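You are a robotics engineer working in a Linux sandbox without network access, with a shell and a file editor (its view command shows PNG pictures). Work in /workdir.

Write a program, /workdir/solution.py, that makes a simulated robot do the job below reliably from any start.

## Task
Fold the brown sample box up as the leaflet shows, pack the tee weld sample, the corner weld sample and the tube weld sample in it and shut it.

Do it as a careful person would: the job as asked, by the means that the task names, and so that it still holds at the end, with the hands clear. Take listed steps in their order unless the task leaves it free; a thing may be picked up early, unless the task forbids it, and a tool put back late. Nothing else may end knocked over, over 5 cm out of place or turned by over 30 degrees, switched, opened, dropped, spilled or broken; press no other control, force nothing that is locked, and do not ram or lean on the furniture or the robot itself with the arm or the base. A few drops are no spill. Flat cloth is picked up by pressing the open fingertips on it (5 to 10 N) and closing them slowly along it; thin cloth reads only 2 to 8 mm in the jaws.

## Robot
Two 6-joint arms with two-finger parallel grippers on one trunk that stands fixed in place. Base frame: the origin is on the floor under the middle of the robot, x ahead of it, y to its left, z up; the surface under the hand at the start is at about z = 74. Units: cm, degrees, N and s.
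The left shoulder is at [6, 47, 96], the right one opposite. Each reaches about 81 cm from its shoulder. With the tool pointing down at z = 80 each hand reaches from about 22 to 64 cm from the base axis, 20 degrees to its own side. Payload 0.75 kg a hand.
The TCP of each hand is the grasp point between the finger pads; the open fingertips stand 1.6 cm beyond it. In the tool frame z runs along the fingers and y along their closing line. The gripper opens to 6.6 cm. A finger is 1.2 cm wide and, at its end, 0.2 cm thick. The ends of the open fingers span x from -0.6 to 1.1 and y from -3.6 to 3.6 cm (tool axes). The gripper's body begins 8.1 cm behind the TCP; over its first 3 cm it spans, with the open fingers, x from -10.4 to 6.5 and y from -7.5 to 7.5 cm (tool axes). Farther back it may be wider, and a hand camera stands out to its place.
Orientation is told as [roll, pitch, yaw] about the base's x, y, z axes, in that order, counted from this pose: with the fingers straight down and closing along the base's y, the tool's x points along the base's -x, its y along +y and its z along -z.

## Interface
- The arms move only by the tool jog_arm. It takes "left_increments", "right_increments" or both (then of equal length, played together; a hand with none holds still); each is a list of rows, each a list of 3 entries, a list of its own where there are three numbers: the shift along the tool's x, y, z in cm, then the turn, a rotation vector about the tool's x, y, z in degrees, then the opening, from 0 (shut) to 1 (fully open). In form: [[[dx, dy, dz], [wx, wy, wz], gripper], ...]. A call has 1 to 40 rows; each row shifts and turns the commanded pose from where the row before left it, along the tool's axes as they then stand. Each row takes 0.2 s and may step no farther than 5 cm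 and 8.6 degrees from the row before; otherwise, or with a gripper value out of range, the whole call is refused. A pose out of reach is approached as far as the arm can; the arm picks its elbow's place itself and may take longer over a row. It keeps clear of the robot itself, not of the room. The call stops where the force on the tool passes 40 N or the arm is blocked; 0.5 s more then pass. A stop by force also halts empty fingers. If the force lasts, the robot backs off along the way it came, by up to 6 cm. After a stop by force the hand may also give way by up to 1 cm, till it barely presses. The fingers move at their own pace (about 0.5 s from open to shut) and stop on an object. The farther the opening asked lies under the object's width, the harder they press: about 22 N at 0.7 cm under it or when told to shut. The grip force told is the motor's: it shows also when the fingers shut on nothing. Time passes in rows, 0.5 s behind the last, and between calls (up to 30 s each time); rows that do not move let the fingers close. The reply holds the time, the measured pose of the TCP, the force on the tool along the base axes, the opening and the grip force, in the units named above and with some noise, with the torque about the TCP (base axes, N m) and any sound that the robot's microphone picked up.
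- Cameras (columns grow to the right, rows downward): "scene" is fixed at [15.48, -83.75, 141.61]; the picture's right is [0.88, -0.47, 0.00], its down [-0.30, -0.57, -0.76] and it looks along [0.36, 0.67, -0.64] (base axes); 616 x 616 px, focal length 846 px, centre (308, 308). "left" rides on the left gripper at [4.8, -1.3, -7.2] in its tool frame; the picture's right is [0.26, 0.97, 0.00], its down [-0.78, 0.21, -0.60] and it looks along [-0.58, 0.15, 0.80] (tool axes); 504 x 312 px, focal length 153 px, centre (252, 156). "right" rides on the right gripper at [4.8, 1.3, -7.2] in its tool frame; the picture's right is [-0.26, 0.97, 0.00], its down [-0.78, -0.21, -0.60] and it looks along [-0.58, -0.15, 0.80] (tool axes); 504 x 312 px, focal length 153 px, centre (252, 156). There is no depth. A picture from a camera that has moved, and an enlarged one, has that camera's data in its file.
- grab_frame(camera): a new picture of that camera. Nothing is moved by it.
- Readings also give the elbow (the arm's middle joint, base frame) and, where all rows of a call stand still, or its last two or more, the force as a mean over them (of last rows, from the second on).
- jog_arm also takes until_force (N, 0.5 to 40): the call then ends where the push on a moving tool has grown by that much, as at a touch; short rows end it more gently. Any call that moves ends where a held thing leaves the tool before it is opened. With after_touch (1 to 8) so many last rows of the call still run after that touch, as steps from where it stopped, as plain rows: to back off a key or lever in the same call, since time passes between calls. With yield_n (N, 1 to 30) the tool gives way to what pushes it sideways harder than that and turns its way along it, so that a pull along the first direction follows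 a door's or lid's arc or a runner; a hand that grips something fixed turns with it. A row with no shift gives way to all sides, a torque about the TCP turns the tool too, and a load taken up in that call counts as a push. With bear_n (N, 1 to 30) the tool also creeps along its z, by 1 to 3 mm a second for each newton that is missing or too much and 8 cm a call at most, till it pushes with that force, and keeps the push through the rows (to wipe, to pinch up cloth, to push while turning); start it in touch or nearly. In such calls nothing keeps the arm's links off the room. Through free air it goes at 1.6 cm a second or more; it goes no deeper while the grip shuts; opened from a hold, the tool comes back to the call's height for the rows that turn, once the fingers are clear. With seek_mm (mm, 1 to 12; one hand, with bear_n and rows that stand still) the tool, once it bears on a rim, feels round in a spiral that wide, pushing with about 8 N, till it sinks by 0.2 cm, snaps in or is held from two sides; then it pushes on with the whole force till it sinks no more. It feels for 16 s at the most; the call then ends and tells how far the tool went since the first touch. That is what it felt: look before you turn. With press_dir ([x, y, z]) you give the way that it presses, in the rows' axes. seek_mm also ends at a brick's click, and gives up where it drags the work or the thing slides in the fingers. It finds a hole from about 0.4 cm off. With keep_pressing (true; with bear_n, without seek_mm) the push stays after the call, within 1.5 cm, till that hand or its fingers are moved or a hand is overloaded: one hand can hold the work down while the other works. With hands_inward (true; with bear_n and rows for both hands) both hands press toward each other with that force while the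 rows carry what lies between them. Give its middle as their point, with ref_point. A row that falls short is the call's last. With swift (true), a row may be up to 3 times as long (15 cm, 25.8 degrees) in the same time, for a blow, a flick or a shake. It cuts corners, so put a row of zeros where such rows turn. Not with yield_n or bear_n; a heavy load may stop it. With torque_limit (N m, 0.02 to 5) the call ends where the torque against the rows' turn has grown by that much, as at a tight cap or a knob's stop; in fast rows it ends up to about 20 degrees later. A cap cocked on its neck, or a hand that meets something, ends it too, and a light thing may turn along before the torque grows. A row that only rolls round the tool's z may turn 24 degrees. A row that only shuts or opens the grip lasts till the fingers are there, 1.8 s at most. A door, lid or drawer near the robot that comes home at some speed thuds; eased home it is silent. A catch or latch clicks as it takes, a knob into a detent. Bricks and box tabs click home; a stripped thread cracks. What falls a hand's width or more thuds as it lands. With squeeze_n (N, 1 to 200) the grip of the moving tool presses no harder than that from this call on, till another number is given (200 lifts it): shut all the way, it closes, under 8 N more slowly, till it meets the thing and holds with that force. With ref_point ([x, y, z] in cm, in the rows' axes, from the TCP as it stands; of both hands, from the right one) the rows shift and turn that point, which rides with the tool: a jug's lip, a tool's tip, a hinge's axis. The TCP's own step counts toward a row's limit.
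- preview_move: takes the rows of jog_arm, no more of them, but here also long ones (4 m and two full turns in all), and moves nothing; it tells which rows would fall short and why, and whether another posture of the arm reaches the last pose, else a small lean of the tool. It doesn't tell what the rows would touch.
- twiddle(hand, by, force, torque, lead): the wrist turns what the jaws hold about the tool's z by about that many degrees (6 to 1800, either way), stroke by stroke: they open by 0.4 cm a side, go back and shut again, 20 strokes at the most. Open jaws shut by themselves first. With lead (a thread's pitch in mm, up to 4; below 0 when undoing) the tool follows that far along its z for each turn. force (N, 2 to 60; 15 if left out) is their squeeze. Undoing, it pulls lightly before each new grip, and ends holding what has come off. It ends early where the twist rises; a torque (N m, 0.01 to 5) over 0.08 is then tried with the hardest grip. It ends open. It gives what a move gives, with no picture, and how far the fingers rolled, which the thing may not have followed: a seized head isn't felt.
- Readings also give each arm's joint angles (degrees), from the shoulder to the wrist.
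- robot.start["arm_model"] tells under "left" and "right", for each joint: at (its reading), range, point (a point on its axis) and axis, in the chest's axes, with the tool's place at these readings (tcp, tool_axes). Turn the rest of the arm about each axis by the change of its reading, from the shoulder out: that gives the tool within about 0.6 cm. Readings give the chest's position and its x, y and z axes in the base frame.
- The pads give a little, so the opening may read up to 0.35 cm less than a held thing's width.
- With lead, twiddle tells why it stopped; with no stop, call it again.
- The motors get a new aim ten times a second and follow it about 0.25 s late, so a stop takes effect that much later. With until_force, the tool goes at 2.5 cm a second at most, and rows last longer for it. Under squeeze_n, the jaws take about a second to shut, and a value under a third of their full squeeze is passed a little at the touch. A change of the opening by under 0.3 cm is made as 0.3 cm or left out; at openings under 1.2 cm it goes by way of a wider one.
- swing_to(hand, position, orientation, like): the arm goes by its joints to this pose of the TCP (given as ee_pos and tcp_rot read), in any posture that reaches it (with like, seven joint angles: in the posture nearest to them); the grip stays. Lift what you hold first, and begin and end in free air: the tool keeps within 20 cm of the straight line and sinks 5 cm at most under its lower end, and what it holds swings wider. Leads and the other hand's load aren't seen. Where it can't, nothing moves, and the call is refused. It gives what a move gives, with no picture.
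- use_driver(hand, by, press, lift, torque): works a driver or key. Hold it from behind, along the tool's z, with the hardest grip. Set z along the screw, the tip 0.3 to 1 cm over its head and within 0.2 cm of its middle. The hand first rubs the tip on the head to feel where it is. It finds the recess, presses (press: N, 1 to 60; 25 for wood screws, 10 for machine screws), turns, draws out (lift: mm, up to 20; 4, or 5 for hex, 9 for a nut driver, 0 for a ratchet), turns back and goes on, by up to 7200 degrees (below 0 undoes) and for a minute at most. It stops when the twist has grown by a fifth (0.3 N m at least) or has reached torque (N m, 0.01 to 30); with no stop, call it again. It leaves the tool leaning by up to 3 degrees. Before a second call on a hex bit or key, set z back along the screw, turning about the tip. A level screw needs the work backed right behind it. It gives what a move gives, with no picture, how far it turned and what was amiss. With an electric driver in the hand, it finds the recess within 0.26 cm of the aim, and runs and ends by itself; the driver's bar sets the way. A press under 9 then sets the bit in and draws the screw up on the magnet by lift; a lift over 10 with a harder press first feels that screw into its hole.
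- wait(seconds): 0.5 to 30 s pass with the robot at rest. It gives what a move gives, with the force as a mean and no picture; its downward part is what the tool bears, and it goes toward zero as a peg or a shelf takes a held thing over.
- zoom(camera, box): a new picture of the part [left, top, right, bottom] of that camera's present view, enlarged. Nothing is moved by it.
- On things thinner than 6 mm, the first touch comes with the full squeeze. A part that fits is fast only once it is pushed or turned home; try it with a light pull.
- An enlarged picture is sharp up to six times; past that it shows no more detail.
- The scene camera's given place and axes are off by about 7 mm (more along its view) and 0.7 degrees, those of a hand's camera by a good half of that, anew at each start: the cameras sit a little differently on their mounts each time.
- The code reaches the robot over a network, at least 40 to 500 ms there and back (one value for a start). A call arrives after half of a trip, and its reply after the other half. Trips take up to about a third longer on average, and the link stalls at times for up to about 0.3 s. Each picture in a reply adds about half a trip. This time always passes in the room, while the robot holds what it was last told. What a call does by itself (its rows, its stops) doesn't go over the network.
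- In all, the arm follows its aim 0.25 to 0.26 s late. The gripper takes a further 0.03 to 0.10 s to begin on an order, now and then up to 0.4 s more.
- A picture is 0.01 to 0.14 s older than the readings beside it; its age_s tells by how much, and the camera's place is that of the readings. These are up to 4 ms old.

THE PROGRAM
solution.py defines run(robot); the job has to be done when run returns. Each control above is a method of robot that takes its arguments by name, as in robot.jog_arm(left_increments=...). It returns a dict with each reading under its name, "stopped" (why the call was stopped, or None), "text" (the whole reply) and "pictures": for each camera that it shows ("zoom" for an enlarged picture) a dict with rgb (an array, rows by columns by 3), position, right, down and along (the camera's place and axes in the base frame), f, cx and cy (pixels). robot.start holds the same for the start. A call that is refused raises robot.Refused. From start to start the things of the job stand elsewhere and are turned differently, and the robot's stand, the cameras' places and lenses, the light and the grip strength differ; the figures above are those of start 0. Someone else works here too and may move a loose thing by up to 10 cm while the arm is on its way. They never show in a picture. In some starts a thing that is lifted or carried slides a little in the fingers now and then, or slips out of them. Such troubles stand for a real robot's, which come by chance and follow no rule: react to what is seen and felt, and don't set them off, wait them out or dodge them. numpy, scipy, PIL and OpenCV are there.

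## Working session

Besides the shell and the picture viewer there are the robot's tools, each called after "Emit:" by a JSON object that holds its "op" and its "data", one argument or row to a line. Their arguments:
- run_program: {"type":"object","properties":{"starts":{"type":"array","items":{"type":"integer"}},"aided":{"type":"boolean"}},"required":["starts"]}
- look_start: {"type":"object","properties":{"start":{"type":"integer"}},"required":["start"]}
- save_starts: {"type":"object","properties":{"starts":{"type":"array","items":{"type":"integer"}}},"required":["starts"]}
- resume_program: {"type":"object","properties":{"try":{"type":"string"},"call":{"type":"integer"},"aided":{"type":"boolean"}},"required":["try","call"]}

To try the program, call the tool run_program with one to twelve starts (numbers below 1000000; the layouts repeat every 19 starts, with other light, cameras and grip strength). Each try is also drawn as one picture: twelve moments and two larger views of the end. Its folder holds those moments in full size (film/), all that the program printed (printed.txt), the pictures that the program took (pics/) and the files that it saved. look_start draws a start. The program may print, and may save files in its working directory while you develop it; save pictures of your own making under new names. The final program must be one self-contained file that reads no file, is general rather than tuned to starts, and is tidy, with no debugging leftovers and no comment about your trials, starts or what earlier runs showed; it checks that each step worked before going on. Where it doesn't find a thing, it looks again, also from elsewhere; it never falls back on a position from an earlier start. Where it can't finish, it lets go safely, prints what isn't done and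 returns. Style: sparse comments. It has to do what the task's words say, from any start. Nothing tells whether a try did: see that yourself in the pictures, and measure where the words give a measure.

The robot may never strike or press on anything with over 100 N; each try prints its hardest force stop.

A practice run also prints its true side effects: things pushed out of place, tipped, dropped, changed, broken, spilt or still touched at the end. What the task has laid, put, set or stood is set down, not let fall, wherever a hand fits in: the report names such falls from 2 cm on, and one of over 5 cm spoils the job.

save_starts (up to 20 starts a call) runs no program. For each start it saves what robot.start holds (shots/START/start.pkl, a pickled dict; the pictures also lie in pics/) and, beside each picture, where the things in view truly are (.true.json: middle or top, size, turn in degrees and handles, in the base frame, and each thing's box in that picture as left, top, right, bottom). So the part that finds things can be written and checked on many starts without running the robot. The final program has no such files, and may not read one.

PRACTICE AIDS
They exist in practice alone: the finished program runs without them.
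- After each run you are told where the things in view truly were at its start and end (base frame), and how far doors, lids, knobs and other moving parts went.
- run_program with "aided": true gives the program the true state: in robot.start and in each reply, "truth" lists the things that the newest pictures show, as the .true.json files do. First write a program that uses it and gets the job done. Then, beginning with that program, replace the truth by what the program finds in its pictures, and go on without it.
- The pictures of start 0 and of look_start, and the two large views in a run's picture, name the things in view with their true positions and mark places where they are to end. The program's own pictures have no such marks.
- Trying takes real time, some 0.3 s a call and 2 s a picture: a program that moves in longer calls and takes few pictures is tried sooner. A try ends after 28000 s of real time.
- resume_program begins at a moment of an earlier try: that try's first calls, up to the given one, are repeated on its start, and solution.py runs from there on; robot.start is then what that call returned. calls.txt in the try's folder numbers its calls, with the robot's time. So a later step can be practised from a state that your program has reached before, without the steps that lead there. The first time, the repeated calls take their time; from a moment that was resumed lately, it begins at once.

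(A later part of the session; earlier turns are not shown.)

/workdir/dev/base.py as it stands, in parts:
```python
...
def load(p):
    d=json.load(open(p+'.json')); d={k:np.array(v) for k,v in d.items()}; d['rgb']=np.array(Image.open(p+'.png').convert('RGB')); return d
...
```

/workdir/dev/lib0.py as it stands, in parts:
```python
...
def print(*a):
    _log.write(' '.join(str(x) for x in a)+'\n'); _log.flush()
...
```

```bash
cd /workdir && cat src/e_job.py; cat dev/dbg.py dev/mk.sh dev/last.sh dev/f1.py dev/f3.py dev/mock.py
```

```text
# ---------------------------------------------------------------- moving about and looking

OTHER = {'left': 'right', 'right': 'left'}


def tool(facing, lean=0., towards=0.):
    """Fingers down with the hand's camera on the side `facing`, the hand then leant over `towards`; both are bearings."""
    return turn(vec(-sin(towards), cos(towards), 0) * lean) @ rz(facing + 180) @ DOWN


def apart(a, b):
    """The least gap between two sets of balls, over any leading axes."""
    far = (a[..., :3]**2).sum(-1)[..., None] + (b[..., :3]**2).sum(-1)[..., None, :] - 2 * a[..., :3] @ b[..., :3].swapaxes(-1, -2)
    return (np.sqrt(np.maximum(far, 0)) - a[..., 3:] - b[..., None, :, 3]).min((-1, -2))


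def in_step(free):
    """The quickest way through a table of which steps of two routes may be held at once, or None."""
    ways = {(0, 0): [(0, 0)]}
    for i, j in np.argwhere(free):
        before = [ways[k] for k in ((i - 1, j - 1), (i - 1, j), (i, j - 1)) if k in ways]
        if before:
            ways[i, j] = min(before, key=len) + [(i, j)]
    return ways.get((free.shape[0] - 1, free.shape[1] - 1))


class Bench:
    def __init__(self, robot):
        self.robot, self.rig = robot, Rig(robot)
        self.box = None
        self.leaflet = np.zeros((0, 4))

    def room(self, balls):
        """Clearance of an arm's balls from the table, the robot's stand and the leaflet."""
        body = balls[..., 6:, :]
        stand = np.hypot(np.maximum(body[..., 0] - 17.5, 0), np.maximum(body[..., 2] - 83.5, 0))
        gap = (np.minimum(stand, body[..., 2] - TABLE) - body[..., 3]).min(-1)
        return np.minimum(gap, apart(balls, self.leaflet)) if len(self.leaflet) else gap

    def card_balls(self):
        if self.box is None:
            return np.array([(40, 0, TABLE, 0.)])
        points = np.concatenate([PANELS[name].rim[::4] @ R.T + t for name, (R, t) in self.box.frames().items()])
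        return np.c_[points, np.full(len(points), 0.3)]

    def route(self, arm, p, R, rise, back):
        """Joint angles along a way that goes up and out to the arm's own side, across by the joints, and back down."""
        def leg(p, R, near):
            top = vec(*p[:2], max(p[2], TABLE + rise))
            return [arm.ik(point, R, near) for point in [p] + [top] * int(top[2] > p[2]) + [top + vec(0, arm.side * back, 0)] * (back > 0)]

        end = arm.solve(p, R)
        if end is None:
            raise Trouble('the %s hand cannot reach %s' % (arm.name, np.round(p)))
        knots = leg(*arm.goal, arm.q + arm.offset) + leg(p, R, end)[::-1]
        if any(q is None for q in knots):
            return None
        route = knots[:1]
        for a, b in zip(knots, knots[1:]):
            poses = [arm.fk(a + (b - a) * t) for t in np.linspace(0, 1, 5)]
            n = max(max(np.linalg.norm(P - p_) / 4, np.linalg.norm(turn_of(R_.T @ Q)) / 14) for (p_, R_), (P, Q) in zip(poses, poses[1:]))
            route += [a + (b - a) * t for t in np.linspace(0, 1, int(np.ceil(4 * n)) + 1)[1:]]
        return route

    def routes(self, hand, goal, card):
        """A hand's routes that keep clear of the room and the card, with the arm's balls along them."""
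        arm, found = self.rig[hand], []
        if goal is None:
            return [([None], arm.balls(arm.q + arm.offset, arm.grip)[None])]
        for back in (0, 7, 15):
            clear = []
            for rise in (0, 7, 10, 14, 19, 25):
                route = self.route(arm, *goal[:2], rise, back)
                if route is not None and len(clear) < 2:
                    balls = np.array([arm.balls(q, max(arm.grip, goal[2])) for q in route])
                    gaps = np.c_[self.room(balls) - 1, apart(balls, card) - 1, balls[:, 0, 2] - TABLE - 5]
                    if (gaps > np.minimum(np.minimum(gaps[0], gaps[-1]), 0.5) - 0.4).all():
                        clear.append((route, balls))
            found += clear
        return found

    def travel(self, **goals):
        """Takes hands through free air to (p, R, opening), given in the base frame."""
        card, best = self.card_balls(), None
        pairs = product(*[self.routes(h, goals.get(h), card) for h in HANDS])
        for (left, a), (right, b) in sorted(pairs, key=lambda pair: max(len(route) for route, _ in pair)):
            if best is None or max(len(left), len(right)) < len(best):
                gaps = apart(a[:, None], b)
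                steps = in_step(gaps > min(2.5, gaps[0, 0] - 0.3, gaps[-1, -1] - 0.3))
                if steps and (best is None or len(steps) < len(best)):
                    best = [{'left': left[i], 'right': right[j]} for i, j in steps]
        if best is None:
            raise Trouble('there is no free way for the hands')
        self.rig.play({h: [(*self.rig[h].fk(step[h]), goals[h][2], np.zeros(3)) for step in best[1:] or best] for h in goals}, free=True, swift=True)

    def view(self, hand):
        arm = self.rig[hand]
        view = View(self.robot.grab_frame(camera=hand)['pictures'][hand], arm)
        view.eye, view.axes = view.pose(arm.mount, arm.offset)
        return view

    def sight(self, view, box, **options):
        x, cover, matched, missed = place_camera(view, box, **options)
        return cover if matched > 50 and missed < 0.1 * matched else None

    def find_blank(self, views):
        scores = []
        for box in blank_guesses(views):
            score = 0
            for view in views:
                pose = (view.eye, view.axes)
                _, _, matched, missed = place_camera(view, box)
                view.eye, view.axes = pose
                score += matched - 2 * missed
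            scores.append((score, box))
        score, box = max(scores, key=lambda s: s[0])
        return box if score > 100 else None

    def outlooks(self, hand, count):
        """Postures from which a hand's camera sees much of the blank, unlike each other and in a short round."""
        arm, rng, found = self.rig[hand], np.random.default_rng(0), []
        rim = self.box.world(np.concatenate([PANELS[name].corners for name in PANELS if name != 'base']))
        for _ in range(1500):
            R = tool(rng.uniform(-110, 110) + 90 * arm.side, rng.uniform(0, 35), rng.uniform(0, 360))
            p = self.box.world((0, 4, rng.uniform(8, 18))) + rz(90 * arm.side + rng.uniform(-70, 70))[:, 0] * rng.uniform(0, 26)
            q = arm.solve(p, R)
            if arm.ease(q) > 10 and self.room(arm.balls(q, 1)) > 3:
                d = (rim - p - R @ arm.camera[0]) @ R @ arm.camera[1]
                u, v = (d[:, :2] / np.maximum(d[:, 2:], 0.1)).T
                seen = (np.abs(u) < 1.55) & (v > -0.97) & ((v < -0.3) | (np.abs(u) < 0.3) & (v < 0.5))
                found.append(((seen / np.maximum(np.linalg.norm(d, axis=1), 22)).sum(), q, p, R))
        found = sorted(found, key=lambda f: -f[0])[:max(len(found) // 4, count)]
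        if not found:
            raise Trouble('the %s hand cannot look at the blank' % hand)
        chosen = found[:1]
        while len(chosen) < count:
            chosen.append(max(found, key=lambda f: min(np.linalg.norm((f[1] - c[1]) * [2, 2, 2, 1, 1, 0.5]) for c in chosen)))
        chosen.sort(key=lambda f: f[1][5])
        if abs(chosen[0][1][5] - arm.q[5]) > abs(chosen[-1][1][5] - arm.q[5]):
            chosen.reverse()
        return [(p, R, 1) for _, _, p, R in chosen]

    def aside(self, hand):
        return vec(30, 33 * self.rig[hand].side, TABLE + 20), tool(90 * self.rig[hand].side), 1

    def survey(self):
        """Looks at the flat blank from several sides, which also tells how the arms and cameras truly sit."""
        sightings = []
        for h in HANDS:
            for i, goal in enumerate(self.outlooks(h, 5)):
                self.travel(**{h: goal}, **({} if i else {OTHER[h]: self.aside(OTHER[h])}))
                view = self.view(h)
                cover = self.sight(view, self.box)
                note(h, 'sighted' if cover is not None else 'lost')
                if cover is not None:
                    sightings.append((view, cover, 0))
        self.box, = calibrate(self.rig.arms, sightings, [self.box])
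        for arm in self.rig.arms.values():
            arm.goal = arm.pose()

    def go(self, step=1.5, spin=6., free=False, rest=0, options={}, **ways):
        """Moves hands through waypoints (p, R, opening, push) given in the box's axes; None keeps a value."""
        B = self.box.axes
        maps = (self.box.world, lambda R: B @ R, float, lambda f: B @ vec(*f))
        ways = {h: [[None if v is None else f(v) for v, f in zip(point, maps)] for point in (way if isinstance(way, list) else [way])]
                for h, way in ways.items()}
        return self.rig.move(ways, step, spin, free, rest, **options)

    def hover(self, **goals):
        self.travel(**{h: (self.box.world(p), self.box.axes @ R, grip) for h, (p, R, grip) in goals.items()})

    def tip(self, hand):
        return self.box.local(self.rig[hand].pose()[0])

    def relook(self, hands, loose=()):
        views = [self.view(h) for h in hands]
        box, matched, missed = place_box(views, self.box, loose)
        note('relook', hands, box.place - self.box.place, matched, missed, {k: round(box.angles[k]) for k in dict(loose)})
        self.box = box


import pickle, base64, zlib
np.set_printoptions(precision=2,suppress=True,linewidth=200)
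_log=open('log.txt','w')
def note(*a):
    _log.write(' '.join(str(round(float(x),2)) if isinstance(x,(float,np.floating)) else str(x) for x in a)+'\n'); _log.flush()
def tparse(r):
    t=r.get('truth',[]); t=t['things'] if isinstance(t,dict) else t
    return {x['name'].replace('brown sample box ','').replace('brown sample box','box'):x for x in t}
SHORT={'left side':'ls','right side':'rs','left front ear':'lfe','right front ear':'rfe','left back ear':'lbe','right back ear':'rbe','front wall':'fw','wall top':'wt','inner wall':'iw','back wall':'bw','lid':'lid','left lid wing':'lw','right lid wing':'rw','lid flap':'fl'}
def angs(T): return ' '.join(f"{s}={T[k]['now']:.0f}" for k,s in SHORT.items() if k in T and abs(T[k]['now'])>.5)+(f" box={T['box']['centre']} yaw {T['box']['yaw']} tilt {T['box']['tilt']}" if 'box' in T else '')
class Spy:
    def __init__(s,robot,n=0): s._r=robot; s.n=n; s.start=robot.start; s.Refused=robot.Refused; s.clock=0
    def __getattr__(s,k):
        f=getattr(s._r,k)
        def g(**kw):
            r=f(**kw); s.n+=1; s.clock=r.get('clock',s.clock)
            for l in r['text'].split('\n'):
                if any(w in l.lower() for w in ('click','thud','sound','heard','crack')): note('  SOUND',l[:150])
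            if k=='jog_arm':
                for l in r['text'].split('\n'):
                    if any(w in l for w in ('short','clear','reach','block','itself')): note('  TEXT',l[:300])
            return r
        return g
_scene={}
def snap(j,p=(0,0,2),half=16,tag=''):
    v=_scene['v']; P=j.box.world(p); u,w=v.project(P); s=half*v.f/((P-v.eye)@v.axes[:,2])
    s=min(s,307); u=np.clip(u,s,616-s); w=np.clip(w,s,616-s)
    T=tparse(j.robot.zoom(camera='scene',box=[int(u-s),int(w-s),int(u+s),int(w+s)])); note('SNAP',j.robot.n,f't={j.robot.clock}',tag,angs(T)); return T
def where(j,*hs):
    note('  ',*[f"{h[0]} {j.tip(h)} want {j.box.local(j.rig[h].goal[0])} F {j.box.axes.T@j.rig[h].force} g {j.rig[h].gap}" for h in hs or HANDS])
def _plain(o):
    if isinstance(o,dict): return {k:_plain(v) for k,v in o.items()}
    if isinstance(o,list): return [_plain(v) for v in o]
    if isinstance(o,tuple): return tuple(_plain(v) for v in o)
    if type(o).__name__ in ('Box','Arm','Sample','Hold'): return ('@',type(o).__name__,_plain(o.__dict__))
    return o
def _rich(o):
    if isinstance(o,dict): return {k:_rich(v) for k,v in o.items()}
    if isinstance(o,list): return [_rich(v) for v in o]
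    if isinstance(o,tuple) and len(o)==3 and isinstance(o[0],str) and o[0]=='@':
        x=globals()[o[1]].__new__(globals()[o[1]]); x.__dict__.update(_rich(o[2])); return x
    if isinstance(o,tuple): return tuple(_rich(v) for v in o)
    return o
def save(j,name):
    d={k:v for k,v in j.__dict__.items() if k not in('robot','rig','sightings')}
    pickle.dump(dict(job=_plain(d),arms=_plain(j.rig.arms),n=j.robot.n,scene=_scene['pic']),open(f'ck_{name}.pkl','wb')); note('CHECKPOINT',name,'call',j.robot.n,'t',j.robot.clock)
def begin(robot,cls):
    if STATE is None:
        j=cls(Spy(robot)); _scene['pic']={**robot.start['pictures']['scene'],'rgb':np.zeros((4,4,3),np.uint8)}
    else:
        d=pickle.loads(zlib.decompress(base64.b64decode(STATE))); j=cls.__new__(cls); j.__dict__.update(_rich(d['job'])); j.robot=Spy(robot,d['n'])
        j.rig=Rig.__new__(Rig); j.rig.robot=j.robot; j.rig.arms=_rich(d['arms']); j.rig.take(robot.start); _scene['pic']=d['scene']
    _scene['v']=View(_scene['pic'])
    return j
def guard(f):
    def run(robot):
        j=begin(robot,Folder)
        try: f(j)
        except Trouble as e:
            note('TROUBLE',e); snap(j); where(j)
    return run
#!/bin/sh
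# mk.sh FILE [checkpoint.pkl]
cd /workdir; cat src/*.py dev/dbg.py "$1" > solution.py
python3 - "$2" >> solution.py <<'EOP'
import sys,base64,zlib,pickle
if sys.argv[1]:
    b=open(sys.argv[1],'rb').read(); print('STATE=%r'%base64.b64encode(zlib.compress(b)).decode()); print('resume at call',pickle.loads(b)['n'],file=sys.stderr)
else: print('STATE=None')
EOP
python3 -m py_compile solution.py
#!/bin/sh
# last.sh cols width [glob] : show log of newest run and montage its pictures
cd /workdir; d=$(ls -dt runs/* | head -1); echo $d; cat $d/log.txt | cut -c1-220; tail -5 $d/printed.txt; python3 dev/mont.py $1 $2 $(ls $d/pics/*.png | grep -v /000_ | grep -E "${3:-.}" | tail -${4:-30})
def run(robot):
    j=begin(robot,Folder); S=robot.start
    V=[View(S['pictures']['scene'])]+[View(S['pictures'][h],j.rig[h]) for h in HANDS]
    j.box=j.find_blank(V); note(j.box.place)
    for v in V: j.sight(v,j.box)
    j.leaflet=find_leaflet(V)
    j.survey(); note(j.box.place); snap(j); save(j,'survey')
    j.side(1); save(j,'side1'); j.side(-1); save(j,'sides')
    j.ear(-1,1); j.ear(-1,-1); j.ear(1,1); j.ear(1,-1); snap(j); save(j,'ears')
@guard
def run(j):
    j.side(1); j.side(-1); save(j,'sides')
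    j.ear(-1,1); j.ear(-1,-1); j.ear(1,1); j.ear(1,-1); save(j,'ears')
    j.let_go(); j.slide(vec(41,-1,-32),{'left':(-4,3),'right':(5,-2)}); save(j,'slid')
    j.raise_front(); save(j,'raised')
    j.right_sides(); snap(j); save(j,'righted')
exec(open('/workdir/dev/u6.py').read().split("if __name__")[0])
def angs(*a): return ''
def tparse(*a): return ''
def save(j,n): F.report(n)
def guard(f): return f
_n=note
def note(*a):
    if isinstance(a[0],str) and a[0] in ('share',): _n(*a)
F,j=mock(8,Folder,eval(sys.argv[2]) if len(sys.argv)>2 else None)
exec(open(sys.argv[1]).read()); run(j)
```

```bash
cd /workdir && cat src/f_fold.py; cat dev/lib.py dev/fake.py
```

```text
# ---------------------------------------------------------------- folding

NO_PUSH = (0, 0, 0)


def bearing(deg):
    return vec(cos(deg), sin(deg), 0)


def lowest(R):
    """How far a corner of the shut fingertips hangs below their middle."""
    return 0.5 * abs(R[2, 0]) + 0.2 * abs(R[2, 1])


def resistance(length, angle, radius):
    """The force, at this radius, that bends a fresh crease of this length to the angle."""
    return 0.0165 * length * min(angle, 9 + 0.4 * angle) / radius


class Plane:
    """The upright plane across a crease: u runs outward from the crease, z up."""

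    def __init__(self, origin, outward, flip, tilt):
        self.origin, self.outward, self.out, self.flip, self.tilt = vec(*origin, 0), outward, bearing(outward), flip, tilt
        self.floor = 0.11 + 0.5 * abs(sin(tilt))

    def vector(self, u, z):
        return self.out * u + UP * z

    def finger(self, u, z, lean, gap, push=(0, 0), outer=True):
        """The waypoint that puts the outer (or inner) fingertip at (u, z), the jaws closing in this plane."""
        R = tool(self.outward + 90 * self.flip, lean, self.outward) @ ry(self.tilt * self.flip)
        p = self.origin + self.vector(u, z) + self.vector(-cos(lean), sin(lean)) * gap / 2 * (1 if outer else -1)
        return p, R, gap / SPAN, self.vector(*push)

    def outer(self, box, arm):
        """Where the outer fingertip is, as (u, z)."""
        p, R = arm.pose()
        tips = box.local([p + R[:, 1] * arm.gap / 2, p - R[:, 1] * arm.gap / 2]) - self.origin
        return vec(*max((tip @ self.out, tip[2]) for tip in tips))

    def on_arc(self, radius, angle, lean, gap, inward, onward, shift=0., above=0.):
        c, s = cos(angle), sin(angle)
        return self.finger(shift + radius * c + above * s, self.floor + radius * s - above * c, lean, gap,
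                           (-inward * c - onward * s, -inward * s + onward * c))


class Hold:
    """The waypoints by which a hand comes to press on the card; with a stroke, the open jaws then close by that much from outside."""

    def __init__(self, p, R, outside=None, stroke=0., force=18.):
        grip, none, down = float(stroke > 0), np.zeros(3), -force * UP
        self.finger = -np.sign(R[:, 1] @ outside) if stroke else 0
        self.way = [(p + UP * (5 + grip), R, grip, none), (p + UP, R, grip, none), (p, R, grip, none), (p, R, grip, down)]
        if stroke:
            self.way += [(p + R[:, 1] * self.finger * stroke * t / 2, R, 1 - stroke * t / SPAN, down) for t in (0.5, 1)]

    def like(self, other):
        return all(np.allclose(a, b) for a, b in zip(self.way[-1], other.way[-1]))


class Folder(Bench):
    holding = None

    def postures(self, hand, way):
        """Balls of an arm along a way in the box's axes, and the margin that the arm has there."""
        arm, balls, margin = self.rig[hand], [], 9
        for p, R, grip, *_ in way:
            q = arm.solve(self.box.world(p), self.box.axes @ R)
            if arm.ease(q) < 0:
                return None, -9
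            balls.append(arm.balls(q, grip))
            margin = min(margin, arm.ease(q) / 4, self.room(balls[-1]))
        return np.concatenate(balls), margin

    def tip_holds(self, spots, away):
        """Ways for the shut fingers to press the card on the table, with how much each is liked."""
        for spot, lean, towards, facing in product(spots, (12, 26, 40), range(-90, 91, 30), range(0, 360, 45)):
            R = tool(away + towards + facing, lean, away + towards)
            p = vec(*spot, 2 * HALF_CARD + lowest(R))
            yield Hold(p, R), 0.3 * cos(facing) - 0.005 * lean

    def side_holds(self, sides, ys, tilts):
        """Ways for one finger to press the base on the table while the other keeps a side upright."""
        for s, y, flip, tilt in product(sides, ys, (1, -1), tilts):
            plane = Plane((s * SIDE_X, y), 90 - 90 * s, flip, s * tilt)
            yield Hold(*plane.finger(-4.2, 2 * HALF_CARD + plane.floor, -3, SPAN, outer=False)[:2], plane.out, 2.3), -0.005 * abs(tilt)

    def share(self, ways, holds, hands=HANDS):
        """Chooses the working hand, the best of its ways, and how the other hand is to hold the card down."""
        best, holds, card = (0,), list(holds), self.card_balls()
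        card = card[card[:, 2] > TABLE + 1]
        for hand in hands:
            tried = [(i, *self.postures(hand, way[::max(1, len(way) // 6)] + way[-1:])) for i, (way, _) in enumerate(ways)]
            tried = sorted((t for t in tried if t[2] > 0), key=lambda t: ways[t[0]][1] - min(t[2], 3))[:12]
            for hold, bonus in holds if tried else ():
                balls, room = self.postures(OTHER[hand], hold.way[2:])
                if room > 0 and len(card):
                    room = min(room, apart(balls[balls[:, 2] > TABLE + 5 * (hold.finger != 0)], card) + 1.5)
                if self.holding and self.holding[0] != hand and self.holding[1].like(hold):
                    hold, bonus = self.holding[1], 1.
                for key, swept, margin in tried if room > 0 else ():
                    least = min(margin, room, apart(swept, balls), 3)
                    if least > 0:
                        best = max(best, (least + bonus - ways[key][1] + 0.1 * min(margin, 6) + 9, hand, key, hold, least), key=lambda b: b[0])
        if len(best) == 1:
            raise Trouble('the hands cannot both get at the box')
        p, R = best[3].way[2][:2]
        note('share', best[1], best[2], 'margin', best[4], 'hold', p, -R[:, 2], R[:, 0])
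        return best[1:4]

    def let_go(self):
        if self.holding:
            hand, hold = self.holding
            shift = self.tip(hand) - hold.way[-1][0]
            self.go(**{hand: [(p + shift * [1, 1, 0], *rest) for p, *rest in hold.way[-2::-1]]})
            self.holding, self.rig[hand].finger = None, 0

    def set_up(self, hand, start, hold, loose=()):
        """Brings the worker to its start and the other hand down on the card, after a fresh look."""
        other = OTHER[hand]
        if self.holding and self.holding[1] is hold:
            try:
                self.hover(**{hand: start})
                return self.relook([hand], loose)
            except Trouble:
                pass
        self.let_go()
        self.hover(**{hand: start, other: hold.way[0][:3]})
        self.relook(HANDS, loose)
        self.go(**{other: hold.way[1]}, free=True)
        self.rig[other].finger = hold.finger
        self.go(**{other: hold.way[2:]}, step=0.5)
        self.holding = (other, hold)

    def pick_edge(self, hand, plane, reach, angle, force=5., depth=0.45):
        """Lifts a flat panel by friction on its cut edge, so that it stays off the table when let go."""
        arm, gap, stroke = self.rig[hand], 0.4, 0.6
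        self.go(**{hand: plane.finger(reach + gap, 1.3, 8, SPAN)}, free=True)
        self.go(**{hand: plane.finger(reach + gap, plane.floor - depth, 8, SPAN)}, step=0.5)
        table = plane.outer(self.box, arm)[1]
        self.go(**{hand: (None, None, 1 - 2 * stroke / SPAN, plane.vector(-force, 0))}, rest=2)
        note('table', table, 'edge', plane.outer(self.box, arm))
        way = [plane.on_arc(reach + gap - stroke - a / 200, a, 8, SPAN - 2 * stroke, force, 4 / reach) for a in np.linspace(0, angle, 5)]
        self.go(**{hand: way}, step=0.6)
        note('lifted', plane.outer(self.box, arm), 'soft', arm.spring(-self.box.axes @ plane.out) @ self.box.axes)
        note(angs(tparse(self.robot.grab_frame(camera=hand))))
        self.go(**{hand: [plane.on_arc(reach, 0.7 * angle, 8, SPAN, 1, 0), plane.finger(reach + 0.6, 1.3, 8, SPAN)]}, step=0.8)
        return table

    def side_way(self, plane):
        reach = SIDE_END - SIDE_X
        way = [plane.finger(reach + 0.5, plane.floor, 8, SPAN)]
        for a, below, force in ((7, 0.5, 2), (14, 0.7, 3), (22, 0.85, 3), (32, 1, 3), (45, 1.2, 2.8), (60, 1.2, 2.2), (75, 1.1, 2)):
            way.append(plane.finger(reach * cos(a) + 0.15 * sin(a) - 0.14 * below, plane.floor + reach * sin(a) - below, 8, SPAN, (-force, 0)))
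        return way + [plane.on_arc(2.9, a, 8, SPAN, 0, force, 0, -0.15) for a, force in ((90, 2), (105, 2), (120, 2), (135, 2.5), (150, 4))]

    def side(self, s, peak=150):
        """Folds a side well past upright and holds it there a while, so that it springs back to upright."""
        name, reach = ('side', s), SIDE_END - SIDE_X
        planes = [Plane((s * SIDE_X, 0), 90 - 90 * s, flip, tilt) for flip in (1, -1) for tilt in (0, 10, -10, 20, -20)]
        hand, i, hold = self.share([(self.side_way(p), abs(p.tilt) / 25) for p in planes], self.tip_holds([(-3 * s, 0), (-6 * s, 0)], 90 + 90 * s))
        plane = planes[i]
        self.set_up(hand, plane.finger(reach + 0.5, 5, 8, SPAN)[:3], hold)
        table = self.pick_edge(hand, plane, reach, 38)
        way = self.side_way(plane)
        self.go(**{hand: way[0]}, step=0.6)
        self.go(**{hand: way[1:]}, step=0.5)
        for force in (6, 8, 10, 12, 14, 14, 14):
            u, z = plane.outer(self.box, self.rig[hand])
            angle = np.degrees(np.arctan2(z - table - HALF_CARD, u))
            note('  angle', angle, angs(tparse(self.robot.grab_frame(camera=hand))))
            if angle > peak - 2:
                break
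            self.go(**{hand: plane.on_arc(2.9, peak, 8, SPAN, 0, force, 0, -0.15)}, rest=3)
        self.go(**{hand: plane.on_arc(2.9, peak, 8, SPAN, 0, 3, 0, -0.15)})
        self.rig.take(self.robot.wait(seconds=15))
        snap(self, (s * 9, 0, 2), 8, 'peak'); where(self)
        self.go(**{hand: [plane.on_arc(3, a, 8, SPAN, 0, 0, 0, -0.15) for a in (130, 110, 90)] + [plane.finger(2, z, 8, SPAN) for z in (3.5, 7)]})
        self.box = self.box.bent({name: 88, ('front ear', s): -20, ('back ear', s): -20})
        self.relook(HANDS, {name: 10, ('front ear', s): 15, ('back ear', s): 15})
        snap(self, (s * 9, 0, 2), 8, 'rest')

    def ear_way(self, s, t, flip, tilt, lean, middle, roll):
        """The pad of one finger leads an ear round, while the other finger passes over the side."""
        name, way = ('front ear' if t < 0 else 'back ear', s), []
        for a in np.linspace(self.box.angles[name] - 18, 132, 10):
            force = resistance(3.4, max(a, 0), 2.8)
            side = self.box.angles['side', s] + 10 * force * cos(a)
            Q, shift = Box((0, 0, 0), {('side', s): side, name: a}).frames()[name]
            tip = Q @ vec(s * (SIDE_X + 2.6), t * (EAR_Y + 2.8), 0) + shift - UP * TABLE
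            towards = np.degrees(np.arctan2(t * sin(middle + roll * (a - 60)), s * cos(middle + roll * (a - 60))))
            p, R, grip, _ = Plane(tip[:2], towards, flip, tilt).finger(0, tip[2], lean, SPAN)
            way.append((p, R, grip, 0.7 * force * Q[:, 2]))
        return way

    def ear(self, s, t):
        kinds = list(product((1, -1), (0, 12, -12), (20, 14), (45, 60, 75), (0.6, 0.3)))
        ways = [(self.ear_way(s, t, *k), abs(k[1]) / 25 + (20 - k[2]) / 12 + abs(k[3] - 55) / 60 + 0.6 - k[4]) for k in kinds]
        hand, i, hold = self.share(ways, self.tip_holds([(-3 * s, 0), (-6 * s, 0)], 90 + 90 * s))
        way = ways[i][0]
        note(kinds[i])
        self.set_up(hand, (way[0][0] - way[0][1][:, 2] * 4, *way[0][1:3]), hold)
        self.go(**{hand: way[0]}, free=True)
        self.go(**{hand: way[1:]}, step=0.6)
        snap(self, (s * 9, t * 5, 2), 7, 'arc'); where(self)
        back = [(p, R, grip, NO_PUSH) for p, R, grip, _ in way[-2:-7:-2]]
        self.go(**{hand: back + [(back[-1][0] - back[-1][1][:, 2] * 4,)]}, step=1.2)
        name = ('front ear' if t < 0 else 'back ear', s)
        self.box = self.box.bent({name: 70})
        self.relook(HANDS, {name: 15, ('side', s): 8})
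        snap(self, (s * 9, t * 5, 2), 7, 'rest')

    def right_sides(self):
        """Pushes both sides upright once more, as the other folds let them sag."""
        best = (0,)
        for s in (1, -1):
            options = {}
            for hand, t in zip(HANDS, (s, -s)):
                options[hand] = []
                for facing, lean, towards in product(range(0, 360, 45), (15, 30), (-45, 0, 45)):
                    R = tool(facing, lean, 90 - 90 * t + towards)
                    way = [(vec(t * (SIDE_X + u), 0, z), R, 0, (-t * force, 0, 0)) for u, z, force in ((3, 6, 0), (3, 3, 0), (0, 3, 1), (2.5, 3, 0), (2.5, 7, 0))]
                    balls, margin = self.postures(hand, way[1:3])
                    if margin > 0:
                        turned = np.abs(self.rig[hand].solve(self.box.world(way[0][0]), self.box.axes @ R) - self.rig[hand].q).max()
                        options[hand].append((min(margin, 3) - turned / 200 - abs(sin(facing)) * -0.3 - (lean == 15) * 0.3, way, balls))
            for left, right in product(*[sorted(options[h], key=lambda o: -o[0])[:8] for h in HANDS]):
                best = max(best, (9 + left[0] + right[0] + min(apart(left[2], right[2]) - 4, 0) * 5, left[1], right[1]), key=lambda b: b[0])
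        if len(best) == 1:
            raise Trouble('the hands cannot get at both sides')
        ways = dict(zip(HANDS, best[1:]))
        self.let_go()
        self.hover(**{h: way[0][:3] for h, way in ways.items()})
        self.go(**{h: way[1] for h, way in ways.items()}, free=True)
        self.go(**{h: way[2] for h, way in ways.items()}, step=0.6)
        snap(self, (0, 0, 2), 14, 'up'); where(self)
        self.go(**{h: way[3:] for h, way in ways.items()})
        self.box = self.box.bent({('side', s): 87 for s in (1, -1)})
        self.relook(HANDS, {('side', s): 8 for s in (1, -1)})

    def raise_way(self, plane):
        reach, length = INNER_END - WALL_Y, 2 * SIDE_X
        way = [plane.finger(reach + 0.5, plane.floor, 8, SPAN)]
        for a, below, force in ((5, 0.7, 1.5), (12, 1, 2), (22, 1.2, 2), (32, 1.4, 2), (45, 1.6, 2), (60, 1.8, 1.8), (75, 2, 1.8), (90, 2.2, 2)):
            way.append(plane.finger(reach * cos(a) + 0.15 * sin(a) - 0.14 * below, plane.floor + reach * sin(a) - below, 8, SPAN, (-force, 0)))
        return way + [plane.finger(-1, 5.9, 8, SPAN, (-2.5, 0))]

    def raise_front(self):
        planes = [Plane((x, -WALL_Y), -90, flip, tilt) for x in (-2, 2) for flip in (1, -1) for tilt in (0, 10, -10, 20, -20)]
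        hand, i, hold = self.share([(self.raise_way(p), abs(p.tilt) / 25) for p in planes], self.tip_holds([(-2, 4), (2, 4), (-5, 3), (5, 3)], 90))
        plane, reach = planes[i], INNER_END - WALL_Y
        self.set_up(hand, plane.finger(reach + 0.5, 5, 8, SPAN)[:3], hold)
        self.pick_edge(hand, plane, reach, 48, 4)
        way = self.raise_way(plane)
        self.go(**{hand: way[0]}, step=0.8)
        snap(self, (0, -8, 2), 11, 'low'); where(self)
        self.go(**{hand: way[1:6]}, step=0.6)
        snap(self, (0, -8, 2), 11, 'lift'); where(self)
        self.go(**{hand: way[6:]}, step=0.6)
        snap(self, (0, -8, 2), 11, 'peak'); where(self)
        self.go(**{hand: [plane.finger(3, 6, 8, SPAN), plane.finger(8, 6, 8, SPAN), plane.finger(8, 10, 8, SPAN)]})
        self.box = self.box.bent({'front': 42, 'top': 10, 'inner': 10})
        self.relook(HANDS, {'front': 15, 'top': 8, 'inner': 8})
        snap(self, (0, -8, 2), 11, 'rest')

    def roll_way(self, plane):
        way = []
        for a in (30, 45, 60, 75):
            edge = 8.1 * vec(cos(a), sin(a))
            way.append(plane.finger(edge[0] - 0.1, edge[1] + 0.15 - 1.4, 35, np.interp(a, (30, 60), (1.5, 3.5)), outer=False))
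        for fold, lean, slack in ((0, 35, 3.5), (25, 35, 2.3), (50, 35, 1), (70, 35, 0.4), (90, 29, 0), (110, 20, 0), (130, 12, 0),
                                  (150, 6, 0), (165, 3, -0.1), (180, 0, -0.2)):
            top = min(fold, 90)
            u = -0.68 * sin(top) - 2.3 * sin(fold) + 0.15 * cos(fold)
            z = 4.06 + 0.68 * cos(top) + 2.3 * cos(fold) + 0.15 * sin(fold)
            push = 3 * vec(-cos(fold), -sin(fold))
            way.append(plane.finger(u, z, lean, (0.15 + slack - u) / cos(lean), (min(push[0], -1.5), push[1]), outer=False))
        return way

    def roll_front(self):
        planes = [Plane((x, -WALL_Y), -90, flip, tilt) for x in (-2, 2) for flip in (1, -1) for tilt in (0, 10, -10, 20, -20)]
        hand, i, hold = self.share([(self.roll_way(p), abs(p.tilt) / 25) for p in planes], self.tip_holds([(-2, 4), (2, 4), (-5, 3), (5, 3)], 90))
        way = self.roll_way(planes[i])
        self.set_up(hand, (way[0][0] + vec(0, -1.5, 5), *way[0][1:3]), hold)
        self.go(**{hand: [(way[0][0] + vec(0, -1.5, 0),), way[0]]})
        for a, b in ((1, 5), (5, 8), (8, 10), (10, 12), (12, 14)):
            self.go(**{hand: way[a:b]}, step=0.5, spin=4)
            snap(self, (0, -6, 3), 11, b); where(self)
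        self.go(**{hand: (None, None, 0, NO_PUSH)}, rest=3)
        snap(self, (0, -6, 3), 11, 'pinch'); where(self)
        self.go(**{hand: [(None, None, 0.5), (way[-1][0] + UP * 6,)]})
        self.box = self.box.bent({k: 90 for k in ('front', 'top', 'inner', ('side', 1), ('side', -1), ('front ear', 1), ('front ear', -1))})
        self.relook(HANDS, {'front': 15})
        snap(self, (0, -6, 3), 11, 'rest')



    def slide(self, target, spots, press=6, rub=2.5):
        """Drags the blank to a place with fingertips pressed on it at spots {hand: (x, y)}."""
        start = self.box
        change = np.r_[target[:2] - start.place[:2], wrap(target[2] - start.place[2])]
        boxes = [Box(start.place + change * t) for t in np.linspace(0, 1, 9)]
        ways = {}
        for h, spot in spots.items():
            arm = self.rig[h]
            R = tool(0, 20, 90 * arm.side + 20 * arm.side)
            points = [box.world((*spot, 2 * HALF_CARD + lowest(R))) for box in boxes]
            ways[h] = [(p, R, 0, rub * unit(b - a) - press * UP) for p, a, b in zip(points, points[:1] + points, points[1:2] + points[1:])]
        self.travel(**{h: (way[0][0] + UP * 5, *way[0][1:3]) for h, way in ways.items()})
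        self.rig.move({h: [(way[0][0] + UP,)] for h, way in ways.items()}, free=True)
        self.rig.move({h: [way[0][:3], (None, None, None, -press * UP)] for h, way in ways.items()}, step=0.5)
        snap(self, tag='down'); where(self)
        self.rig.move(ways, step=0.8)
        snap(self, tag='slid'); where(self)
        for _ in range(3):
            misses = {h: (way[-1][0] - self.rig[h].pose()[0]) * [1, 1, 0] for h, way in ways.items()}
            note(misses)
            if max(map(np.linalg.norm, misses.values())) < 0.5:
                break
            self.rig.move({h: [(self.rig[h].goal[0] + miss,)] for h, miss in misses.items()}, step=0.8)
        self.rig.move({h: [(self.rig[h].pose()[0], None, None, -press * UP), (self.rig[h].pose()[0] + UP, None, None, np.zeros(3)),
                           (self.rig[h].pose()[0] + UP * 6,)] for h in ways})
        self.box = Box(target, start.angles)
        self.relook(HANDS)
        snap(self, tag='up'); note(self.box.place)
import sys,os,glob,pickle,json
def note(*a): print(*a)
for _f in sorted(glob.glob('/workdir/src/*.py')): exec(compile(open(_f).read(),_f,'exec'))
np.set_printoptions(precision=2,suppress=True,linewidth=200)
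def start(n): return pickle.load(open(f'/workdir/shots/{n}/start.pkl','rb'))
def newest(): return max(glob.glob('/workdir/runs/*'),key=os.path.getmtime)
import time
def truth_of(n):
    t=json.load(open(f'/workdir/shots/{n}/pics/000_scene.true.json'))['things']
    for k in ('left','right'): t+=json.load(open(f'/workdir/shots/{n}/pics/000_{k}.true.json'))['things']
    return {x['name'].replace('brown sample box ','').replace('brown sample box','box'):x for x in t}
def draw(v,box,k=1):
    im=cv2.resize(v.rgb.astype(np.uint8),None,fx=k,fy=k,interpolation=cv2.INTER_CUBIC)
    i,f,uv,n=v.outline(box.frames()); off,ok=v.edges(uv,n,2)
    for u,o,g in zip(uv,off,ok): cv2.circle(im,(int(u[0]*k),int(u[1]*k)),1,(0,255,0) if g and abs(o)<1.2 else (255,0,0),-1)
    return im
def sheet(ims,cols,w=None,path='/tmp/m.png'):
    if w: ims=[cv2.resize(i,(w,int(i.shape[0]*w/i.shape[1])),interpolation=cv2.INTER_AREA) for i in ims]
    H=max(i.shape[0] for i in ims);W=max(i.shape[1] for i in ims); out=np.zeros((H*((len(ims)+cols-1)//cols),W*cols,3),np.uint8)
    for k,i in enumerate(ims): out[k//cols*H:k//cols*H+i.shape[0],k%cols*W:k%cols*W+i.shape[1]]=i
    cv2.imwrite(path,out[...,::-1])
# kinematic stand-in for the robot: checks paths offline
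class Fake:
    class Refused(Exception): pass
    def __init__(s,S):
        s.start=S; s.arms={h:Arm(h,S) for h in HANDS}; s.cmd={h:a.told for h,a in s.arms.items()}; s.q={h:a.q for h,a in s.arms.items()}; s.g={h:1. for h in HANDS}; s.clock=0; s.log=[]
    def reply(s):
        r=dict(s.start,clock=round(s.clock,1),stopped=None,text='')
        for h,a in s.arms.items():
            p,R=s.cmd[h]; q=s.q[h]; k=-a.side
            r[h+'_ee_pos']=list(p); r[h+'_tcp_rot']=Rotation.from_matrix(R@DOWN.T).as_euler('xyz',degrees=True); r[h+'_joint angles']=[k*q[0],q[1],0,q[2],k*q[3],q[4],k*q[5]]; r[h+'_finger_gap']=6.6*s.g[h]
        return r
    def jog_arm(s,**kw):
        rows={h:kw[h+'_increments'] for h in HANDS if h+'_increments' in kw}; n=len(next(iter(rows.values()))); assert all(len(r)==n for r in rows.values()) and 0<n<=40
        for i in range(n):
            for h in rows:
                d,w,g=rows[h][i]; k=3 if kw.get('swift') else 1; assert np.linalg.norm(d)<=5*k and np.linalg.norm(w)<=8.6*k and 0<=g<=1,(d,w,g)
                p,R=s.cmd[h]; s.cmd[h]=(p+R@d,R@turn(w)); s.g[h]=g; a=s.arms[h]; q=a.ik(s.cmd[h][0]+s.cmd[h][1]@TIP,s.cmd[h][1],s.q[h]); assert q is not None; s.q[h]=q
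            B={h:s.arms[h].balls(s.q[h],s.g[h]) for h in HANDS}
            s.log.append((s.clock+.2*i,apart(*B.values()),*[s.arms[h].ease(s.q[h]) for h in HANDS],*[(B[h][6:,2]-B[h][6:,3]).min()-74 for h in HANDS]))
        s.clock+=.2*n+.7; return s.reply()
    def grab_frame(s,camera): return s.reply()
    def zoom(s,**k): return s.reply()
    def wait(s,seconds): s.clock+=seconds; return s.reply()
    def report(s,tag=''):
        if s.log: L=np.array(s.log); print(f'{tag:14s} t={s.clock:.0f} apart/easeL/easeR/lowL/lowR',L.min(0)[1:].round(1)); s.log=[]
```

View /workdir/start0/pics/000_scene.png

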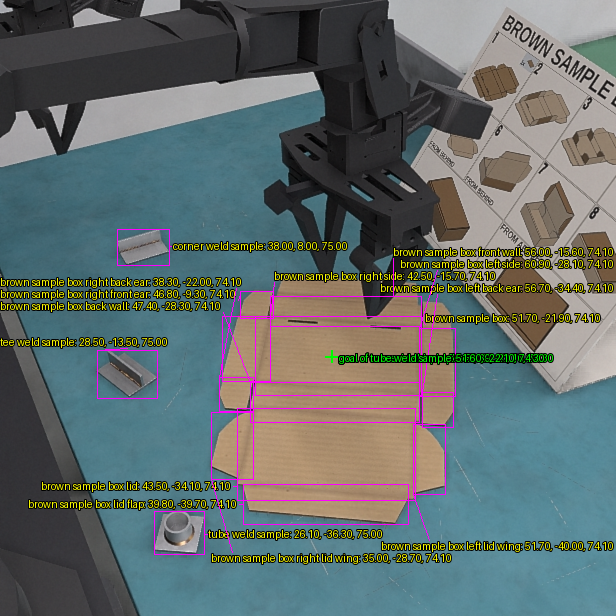

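```bash
cd /workdir && ls runs | tail -50 | tr '\n' ' '; ls pics | head -30 | tr '\n' ' '; echo; cat runs/043_start8/log.txt | cut -c1-200 | head -70; python3 -c "
import json
t=json.load(open('/workdir/shots/8/pics/000_scene.true.json'))
for x in t['things']: print({k:v for k,v in x.items() if k!='box'})
" | cut -c1-420
```

```text
002_start1 003_start14 004_start10 005_start7 006_start7 007_start7 008_start16 008_start7 009_start16 009_start7 010_start16 011_start16 012_start16 013_start16 014_start16 015_start16 016_start16 017_start16 018_start16 019_start16 020_start16 021_start16 022_start6 023_start8 024_start8 025_start8 026_start8 027_start8 028_start8 029_start8 030_start8 031_start8 032_start8 033_start8 034_start8 035_start8 036_start8 037_start8 038_start8 039_start8 040_start8 041_start8 042_start8 043_start8 
share right 6 margin 2.9 hold [-6.    0.    0.62] [-0.32  0.56  0.77] [ 0.34  0.82 -0.45]
relook ('left', 'right') [-0.11 -0.11 -0.13] 176 56 {}
table 0.01 edge [3.81 0.06]
lifted [3.15 2.23] soft [-0.89  0.14  0.03]
rs=35 box=[36.1, -3.7, 74.1] yaw -36.0 tilt 0
  angle 138.9 rs=140 rfe=-9 rbe=-9 box=[36.1, -3.7, 74.1] yaw -36.0 tilt 0
  angle 144.0 rs=144 rfe=-22 rbe=-22 box=[36.1, -3.7, 74.1] yaw -36.0 tilt 0
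  angle 146.43 rs=147 rfe=-28 rbe=-28 box=[36.1, -3.7, 74.1] yaw -36.0 tilt 0
  angle 148.88 rs=150 rfe=-39 rbe=-39 box=[36.1, -3.7, 74.1] yaw -36.0 tilt 0
SNAP 44 t=82.2 peak rs=151 rfe=-48 rbe=-48 box=[36.0, -3.7, 74.1] yaw -36.0 tilt 0
   l [-6.13  0.16  0.49] want [-6.   -0.    0.62] F [ 0.78 -1.41 22.5 ] g 0.0 r [3.17 0.11 2.22] want [3.3  0.   1.98] F [ 1.95 -0.81  6.6 ] g 6.59
relook ('left', 'right') [-0.07  0.19 -0.31] 120 25 {('side', 1): 90, ('front ear', 1): -27, ('back ear', 1): -26}
SNAP 48 t=84.6 rest rs=90 rfe=-25 rbe=-25 box=[36.0, -3.7, 74.1] yaw -36.0 tilt 0
share left 0 margin 1.76 hold [3.   0.   0.62] [ 0.56 -0.32  0.77] [ 0.82  0.34 -0.45]
relook ('left', 'right') [-0.25  0.13 -0.08] 202 24 {}
table 0.07 edge [4.06 0.06]
lifted [3.48 1.2 ] soft [0.35 0.26 0.09]
ls=17 rs=90 rfe=-25 rbe=-25 box=[36.0, -3.9, 74.1] yaw -36.0 tilt 0
  angle 164.67 ls=9 rs=90 rfe=-25 rbe=-25 fw=1 box=[36.6, -4.7, 74.1] yaw -35.0 tilt 0
SNAP 66 t=127.7 peak ls=9 rs=90 rfe=-25 rbe=-25 fw=1 box=[36.6, -4.7, 74.1] yaw -35.0 tilt 0
   l [-2.96  0.37  1.86] want [-3.3  -0.    1.89] F [ 6.46 -2.19 -2.6 ] g 6.56 r [ 4.37 -0.5   0.38] want [ 3.   -0.    0.62] F [ 1.46  2.57 25.4 ] g 0.0
relook ('left', 'right') [ 0.34 -1.1   0.08] 127 155 {('side', -1): 90, ('front ear', -1): -20, ('back ear', -1): -12}
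SNAP 70 t=130.1 rest ls=9 rs=90 rfe=-25 rbe=-25 fw=1 box=[36.6, -4.7, 74.1] yaw -35.0 tilt 0
CHECKPOINT sides call 70 t 130.1
share left 2 margin 1.76 hold [3.   0.   0.62] [ 0.56 -0.32  0.77] [ 0.82  0.34 -0.45]
(1, 0, 20, 60, 0.6)
relook ['left'] [ 0.1  -0.02  0.45] 105 44 {}
SNAP 75 t=139.0 arc ls=9 rs=90 rfe=-25 rbe=-25 fw=1 box=[36.6, -4.7, 74.1] yaw -35.0 tilt 0
   l [-8.34 -0.03  3.98] want [-8.06  0.54  4.16] F [-12.33   3.92   2.8 ] g 6.56 r [3.36 0.11 0.38] want [1.99 0.63 0.62] F [ 1.   2.2 26.7] g 0.0
relook ('left', 'right') [ 0.3  -0.09  1.23] 156 67 {('back ear', -1): 69, ('side', -1): 90}
SNAP 79 t=142.6 rest ls=9 rs=90 rfe=-25 rbe=-25 box=[36.6, -4.7, 74.1] yaw -35.0 tilt 0
share left 54 margin 1.96 hold [3.   0.   0.52] [ 0.44 -0.    0.9 ] [ 0.64 -0.71 -0.31]
(-1, 12, 14, 45, 0.6)
relook ('left', 'right') [-0.13 -0.31  0.45] 55 108 {}
SNAP 88 t=160.3 arc ls=9 rs=90 rfe=-25 rbe=-25 box=[36.6, -4.7, 74.1] yaw -35.0 tilt 0
   l [-7.41 -0.14  3.39] want [-7.25 -0.36  3.82] F [14.25 -8.7  -5.5 ] g 6.56 r [ 3.17 -0.1   0.27] want [3.   0.   0.52] F [-5.03  4.2  23.7 ] g 0.0
relook ('left', 'right') [-0.29 -0.31 -0.42] 46 80 {('front ear', -1): 70, ('side', -1): 90}
SNAP 92 t=164.0 rest ls=9 rs=90 rfe=-25 rbe=-25 box=[36.6, -4.7, 74.1] yaw -35.0 tilt 0
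share right 19 margin 2.43 hold [-3.    0.    0.52] [-0.38 -0.22  0.9 ] [-0.2  -0.93 -0.31]
(1, 12, 14, 45, 0.3)
relook ('left', 'right') [ 0.55  0.75 -0.9 ] 148 82 {}
SNAP 101 t=182.3 arc ls=9 rs=77 rfe=-25 rbe=158 box=[36.4, -4.8, 74.1] yaw -35.0 tilt 0
   l [-3.18  0.01  0.51] want [-3.   -0.    0.52] F [ 9.07 -0.66 21.6 ] g 0.0 r [6.36 0.64 3.7 ] want [6.11 0.62 3.85] F [ 2.81 19.82 -2.6 ] g 6.59
relook ('left', 'right') [-0.23 -0.06 -0.16] 103 44 {('back ear', 1): 69, ('side', 1): 79}
SNAP 105 t=185.3 rest ls=9 rs=77 rbe=81 box=[36.4, -4.8, 74.1] yaw -35.0 tilt 0
share right 62 margin 2.49 hold [-3.    0.    0.52] [-0.38 -0.22  0.9 ] [-0.2  -0.93 -0.31]
(-1, -12, 20, 60, 0.6)
relook ['right'] [-0.02 -0.19 -0.26] 130 33 {}
SNAP 110 t=196.0 arc ls=9 rs=65 rfe=134 rbe=81 box=[36.4, -4.7, 74.1] yaw -35.0 tilt 0
   l [-3.16  0.33  0.51] want [-2.94  0.33  0.52] F [ 5.62  0.25 22.5 ] g 0.0 r [ 8.81 -0.72  4.47] want [ 8.68 -0.54  4.46] F [ 2.96  8.19 -3.7 ] g 6.59
relook ('left', 'right') [-0.03  0.08  0.01] 107 13 {('front ear', 1): 71, ('side', 1): 78}
SNAP 114 t=199.6 rest ls=9 rs=76 rfe=69 rbe=81 box=[36.4, -4.7, 74.1] yaw -35.0 tilt 0
CHECKPOINT ears call 114 t 199.6
SNAP 119 t=210.0 down ls=9 rs=76 rfe=69 rbe=81 box=[36.3, -4.7, 74.1] yaw -35.0 tilt 0
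   l [-4.11  3.09  0.44] want [-4.    3.    0.42] F [-4.4  -0.23  7.2 ] g 0.0 r [ 4.96 -2.05  0.31] want [ 5.   -2.    0.42] F [ 0.05 -5.52  6.7 ] g 0.0
SNAP 121 t=214.2 slid ls=9 rs=76 rfe=68 rbe=81 box=[41.7, 0.0, 74.1] yaw -35.0 tilt 0
   l [-2.66 10.26  0.36] want [-2.74  9.06  0.42] F [ 4.74 -3.48  2.2 ] g 0.0 r [7.01 4.67 0.32] want [6.58 4.69 0.42] F [ -3.44 -14.35   8.5 ] g 0.0
{'left': array([-0.77, -0.92,  0.  ]), 'right': array([-0.34,  0.27,  0.  ])}
{'left': array([-0.82, -0.94,  0.  ]), 'right': array([-0.39,  0.24,  0.  ])}
{'left': array([-0.91, -0.71,  0.  ]), 'right': array([-0.39,  0.4 ,  0.  ])}
relook ('left', 'right') [-0.25 -0.9  -3.18] 145 32 {}
SNAP 128 t=220.1 up ls=9 rs=76 rfe=68 rbe=81 box=[41.0, -1.4, 74.1] yaw -35.0 tilt 0
[ 40.75  -1.9  -35.18]
CHECKPOINT slid call 128 t 220.1
share right 15 margin 2.24 hold [2.   4.   0.62] [-0.32  0.56  0.77] [ 0.34  0.82 -0.45]
relook ('left', 'right') [-0.17 -0.1   0.05] 84 53 {}
table -0.05 edge [ 7.92 -0.04]
lifted [5.53 5.42] soft [-0.06  0.21  0.09]
ls=9 rs=76 rfe=68 rbe=81 fw=32 wt=12 iw=10 box=[41.0, -1.1, 74.1] yaw -35.0 tilt 0
SNAP 141 t=240.0 low ls=9 rs=76 rfe=68 rbe=81 fw=10 box=[41.0, -1.1, 74.1] yaw -35.0 tilt 0
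{'name': 'brown sample box', 'centre': [36.2, -3.8, 74.1], 'size': [18.3, 11.3, 0.3], 'yaw': -35.0, 'tilt': 0, 'foot_top_z': [74.0, 74.3]}
{'name': 'tee weld sample', 'centre': [39.6, 24.8, 75.0], 'size': [6.0, 4.0, 2.0], 'yaw': -35.0, 'tilt': 0, 'foot_top_z': [74.0, 76.0]}
{'name': 'brown sample box inside', 'top': [36.3, -3.6, 74.3], 'size': [15.6, 7.6], 'yaw': -35.0}
{'name': 'corner weld sample', 'centre': [23.7, 20.0, 75.0], 'size': [6.0, 3.2, 2.0], 'yaw': 99.0, 'tilt': 0, 'foot_top_z': [74.0, 76.0]}
{'name': 'tube weld sample', 'centre': [62.7, -18.0, 75.0], 'size': [4.0, 4.0, 2.0], 'yaw': 59.0, 'tilt': 0, 'foot_top_z': [74.0, 76.0]}
{'name': 'brown sample box right front ear', 'centre': [40.7, -16.5, 74.1], 'handles': [[39.3, -17.7, 74.1]], 'moves': 'turns', 'axis': [-0.82, 0.58, 0.0], 'pivot': [42.2, -14.6, 74.1], 'now': -0.0, 'shut_open': [90.0, 0.0]}
{'name': 'brown sample box right side', 'centre': [45.2, -10.2, 74.1], 'moves': 'turns', 'axis': [-0.58, -0.82, 0.0], 'pivot': [43.6, -9.1, 74.1], 'now': 0.0, 'shut_open': [90.0, 0.0]}
{'name': 'brown sample box wall top', 'centre': [30.4, -11.8, 74.1], 'moves': 'turns', 'axis': [-0.82, 0.58, 0.0], 'pivot': [30.6, -11.6, 74.1], 'now': -0.0, 'shut_open': [90.0, 0.0]}
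{'name': 'brown sample box front wall', 'centre': [31.7, -10.0, 74.1], 'moves': 'turns', 'axis': [-0.82, 0.58, 0.0], 'pivot': [32.9, -8.4, 74.1], 'now': -0.0, 'shut_open': [90.0, 0.0]}
{'name': 'brown sample box inner wall', 'centre': [29.1, -13.7, 74.1], 'handles': [[28.5, -14.6, 74.1]], 'moves': 'turns', 'axis': [-0.82, 0.58, 0.0], 'pivot': [30.2, -12.1, 74.1], 'now': -0.0, 'shut_open': [90.0, 0.0]}
{'name': 'brown sample box right back ear', 'centre': [49.6, -4.0, 74.1], 'handles': [[50.2, -2.5, 74.1]], 'moves': 'turns', 'axis': [0.82, -0.58, 0.0], 'pivot': [48.4, -5.9, 74.1], 'now': 0.0, 'shut_open': [90.0, 0.0]}
{'name': 'brown sample box left lid wing', 'centre': [36.6, 14.3, 74.1], 'handles': [[36.4, 15.5, 74.1]], 'moves': 'turns', 'axis': [0.58, 0.82, 0.0], 'pivot': [37.6, 13.3, 74.1], 'now': 0.0, 'shut_open': [90.0, 0.0]}
{'name': 'brown sample box left back ear', 'centre': [31.5, 8.8, 74.1], 'handles': [[33.1, 9.7, 74.1]], 'moves': 'turns', 'axis': [0.82, -0.58, 0.0], 'pivot': [30.1, 7.0, 74.1], 'now': 0.0, 'shut_open': [90.0, 0.0]}
{'name': 'brown sample box back wall', 'centre': [40.6, 2.5, 74.1], 'moves': 'turns', 'axis': [0.82, -0.58, 0.0], 'pivot': [39.4, 0.8, 74.1], 'now': -0.0, 'shut_open': [90.0, 0.0]}
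{'name': 'brown sample box left front ear', 'centre': [22.6, -3.7, 74.1], 'handles': [[22.2, -5.6, 74.1]], 'moves': 'turns', 'axis': [-0.82, 0.58, 0.0], 'pivot': [24.0, -1.6, 74.1], 'now': -0.0, 'shut_open': [90.0, 0.0]}
{'name': 'brown sample box left side', 'centre': [27.1, 2.7, 74.1], 'moves': 'turns', 'axis': [0.58, 0.82, 0.0], 'pivot': [28.7, 1.5, 74.1], 'now': 0.0, 'shut_open': [90.0, 0.0]}
```

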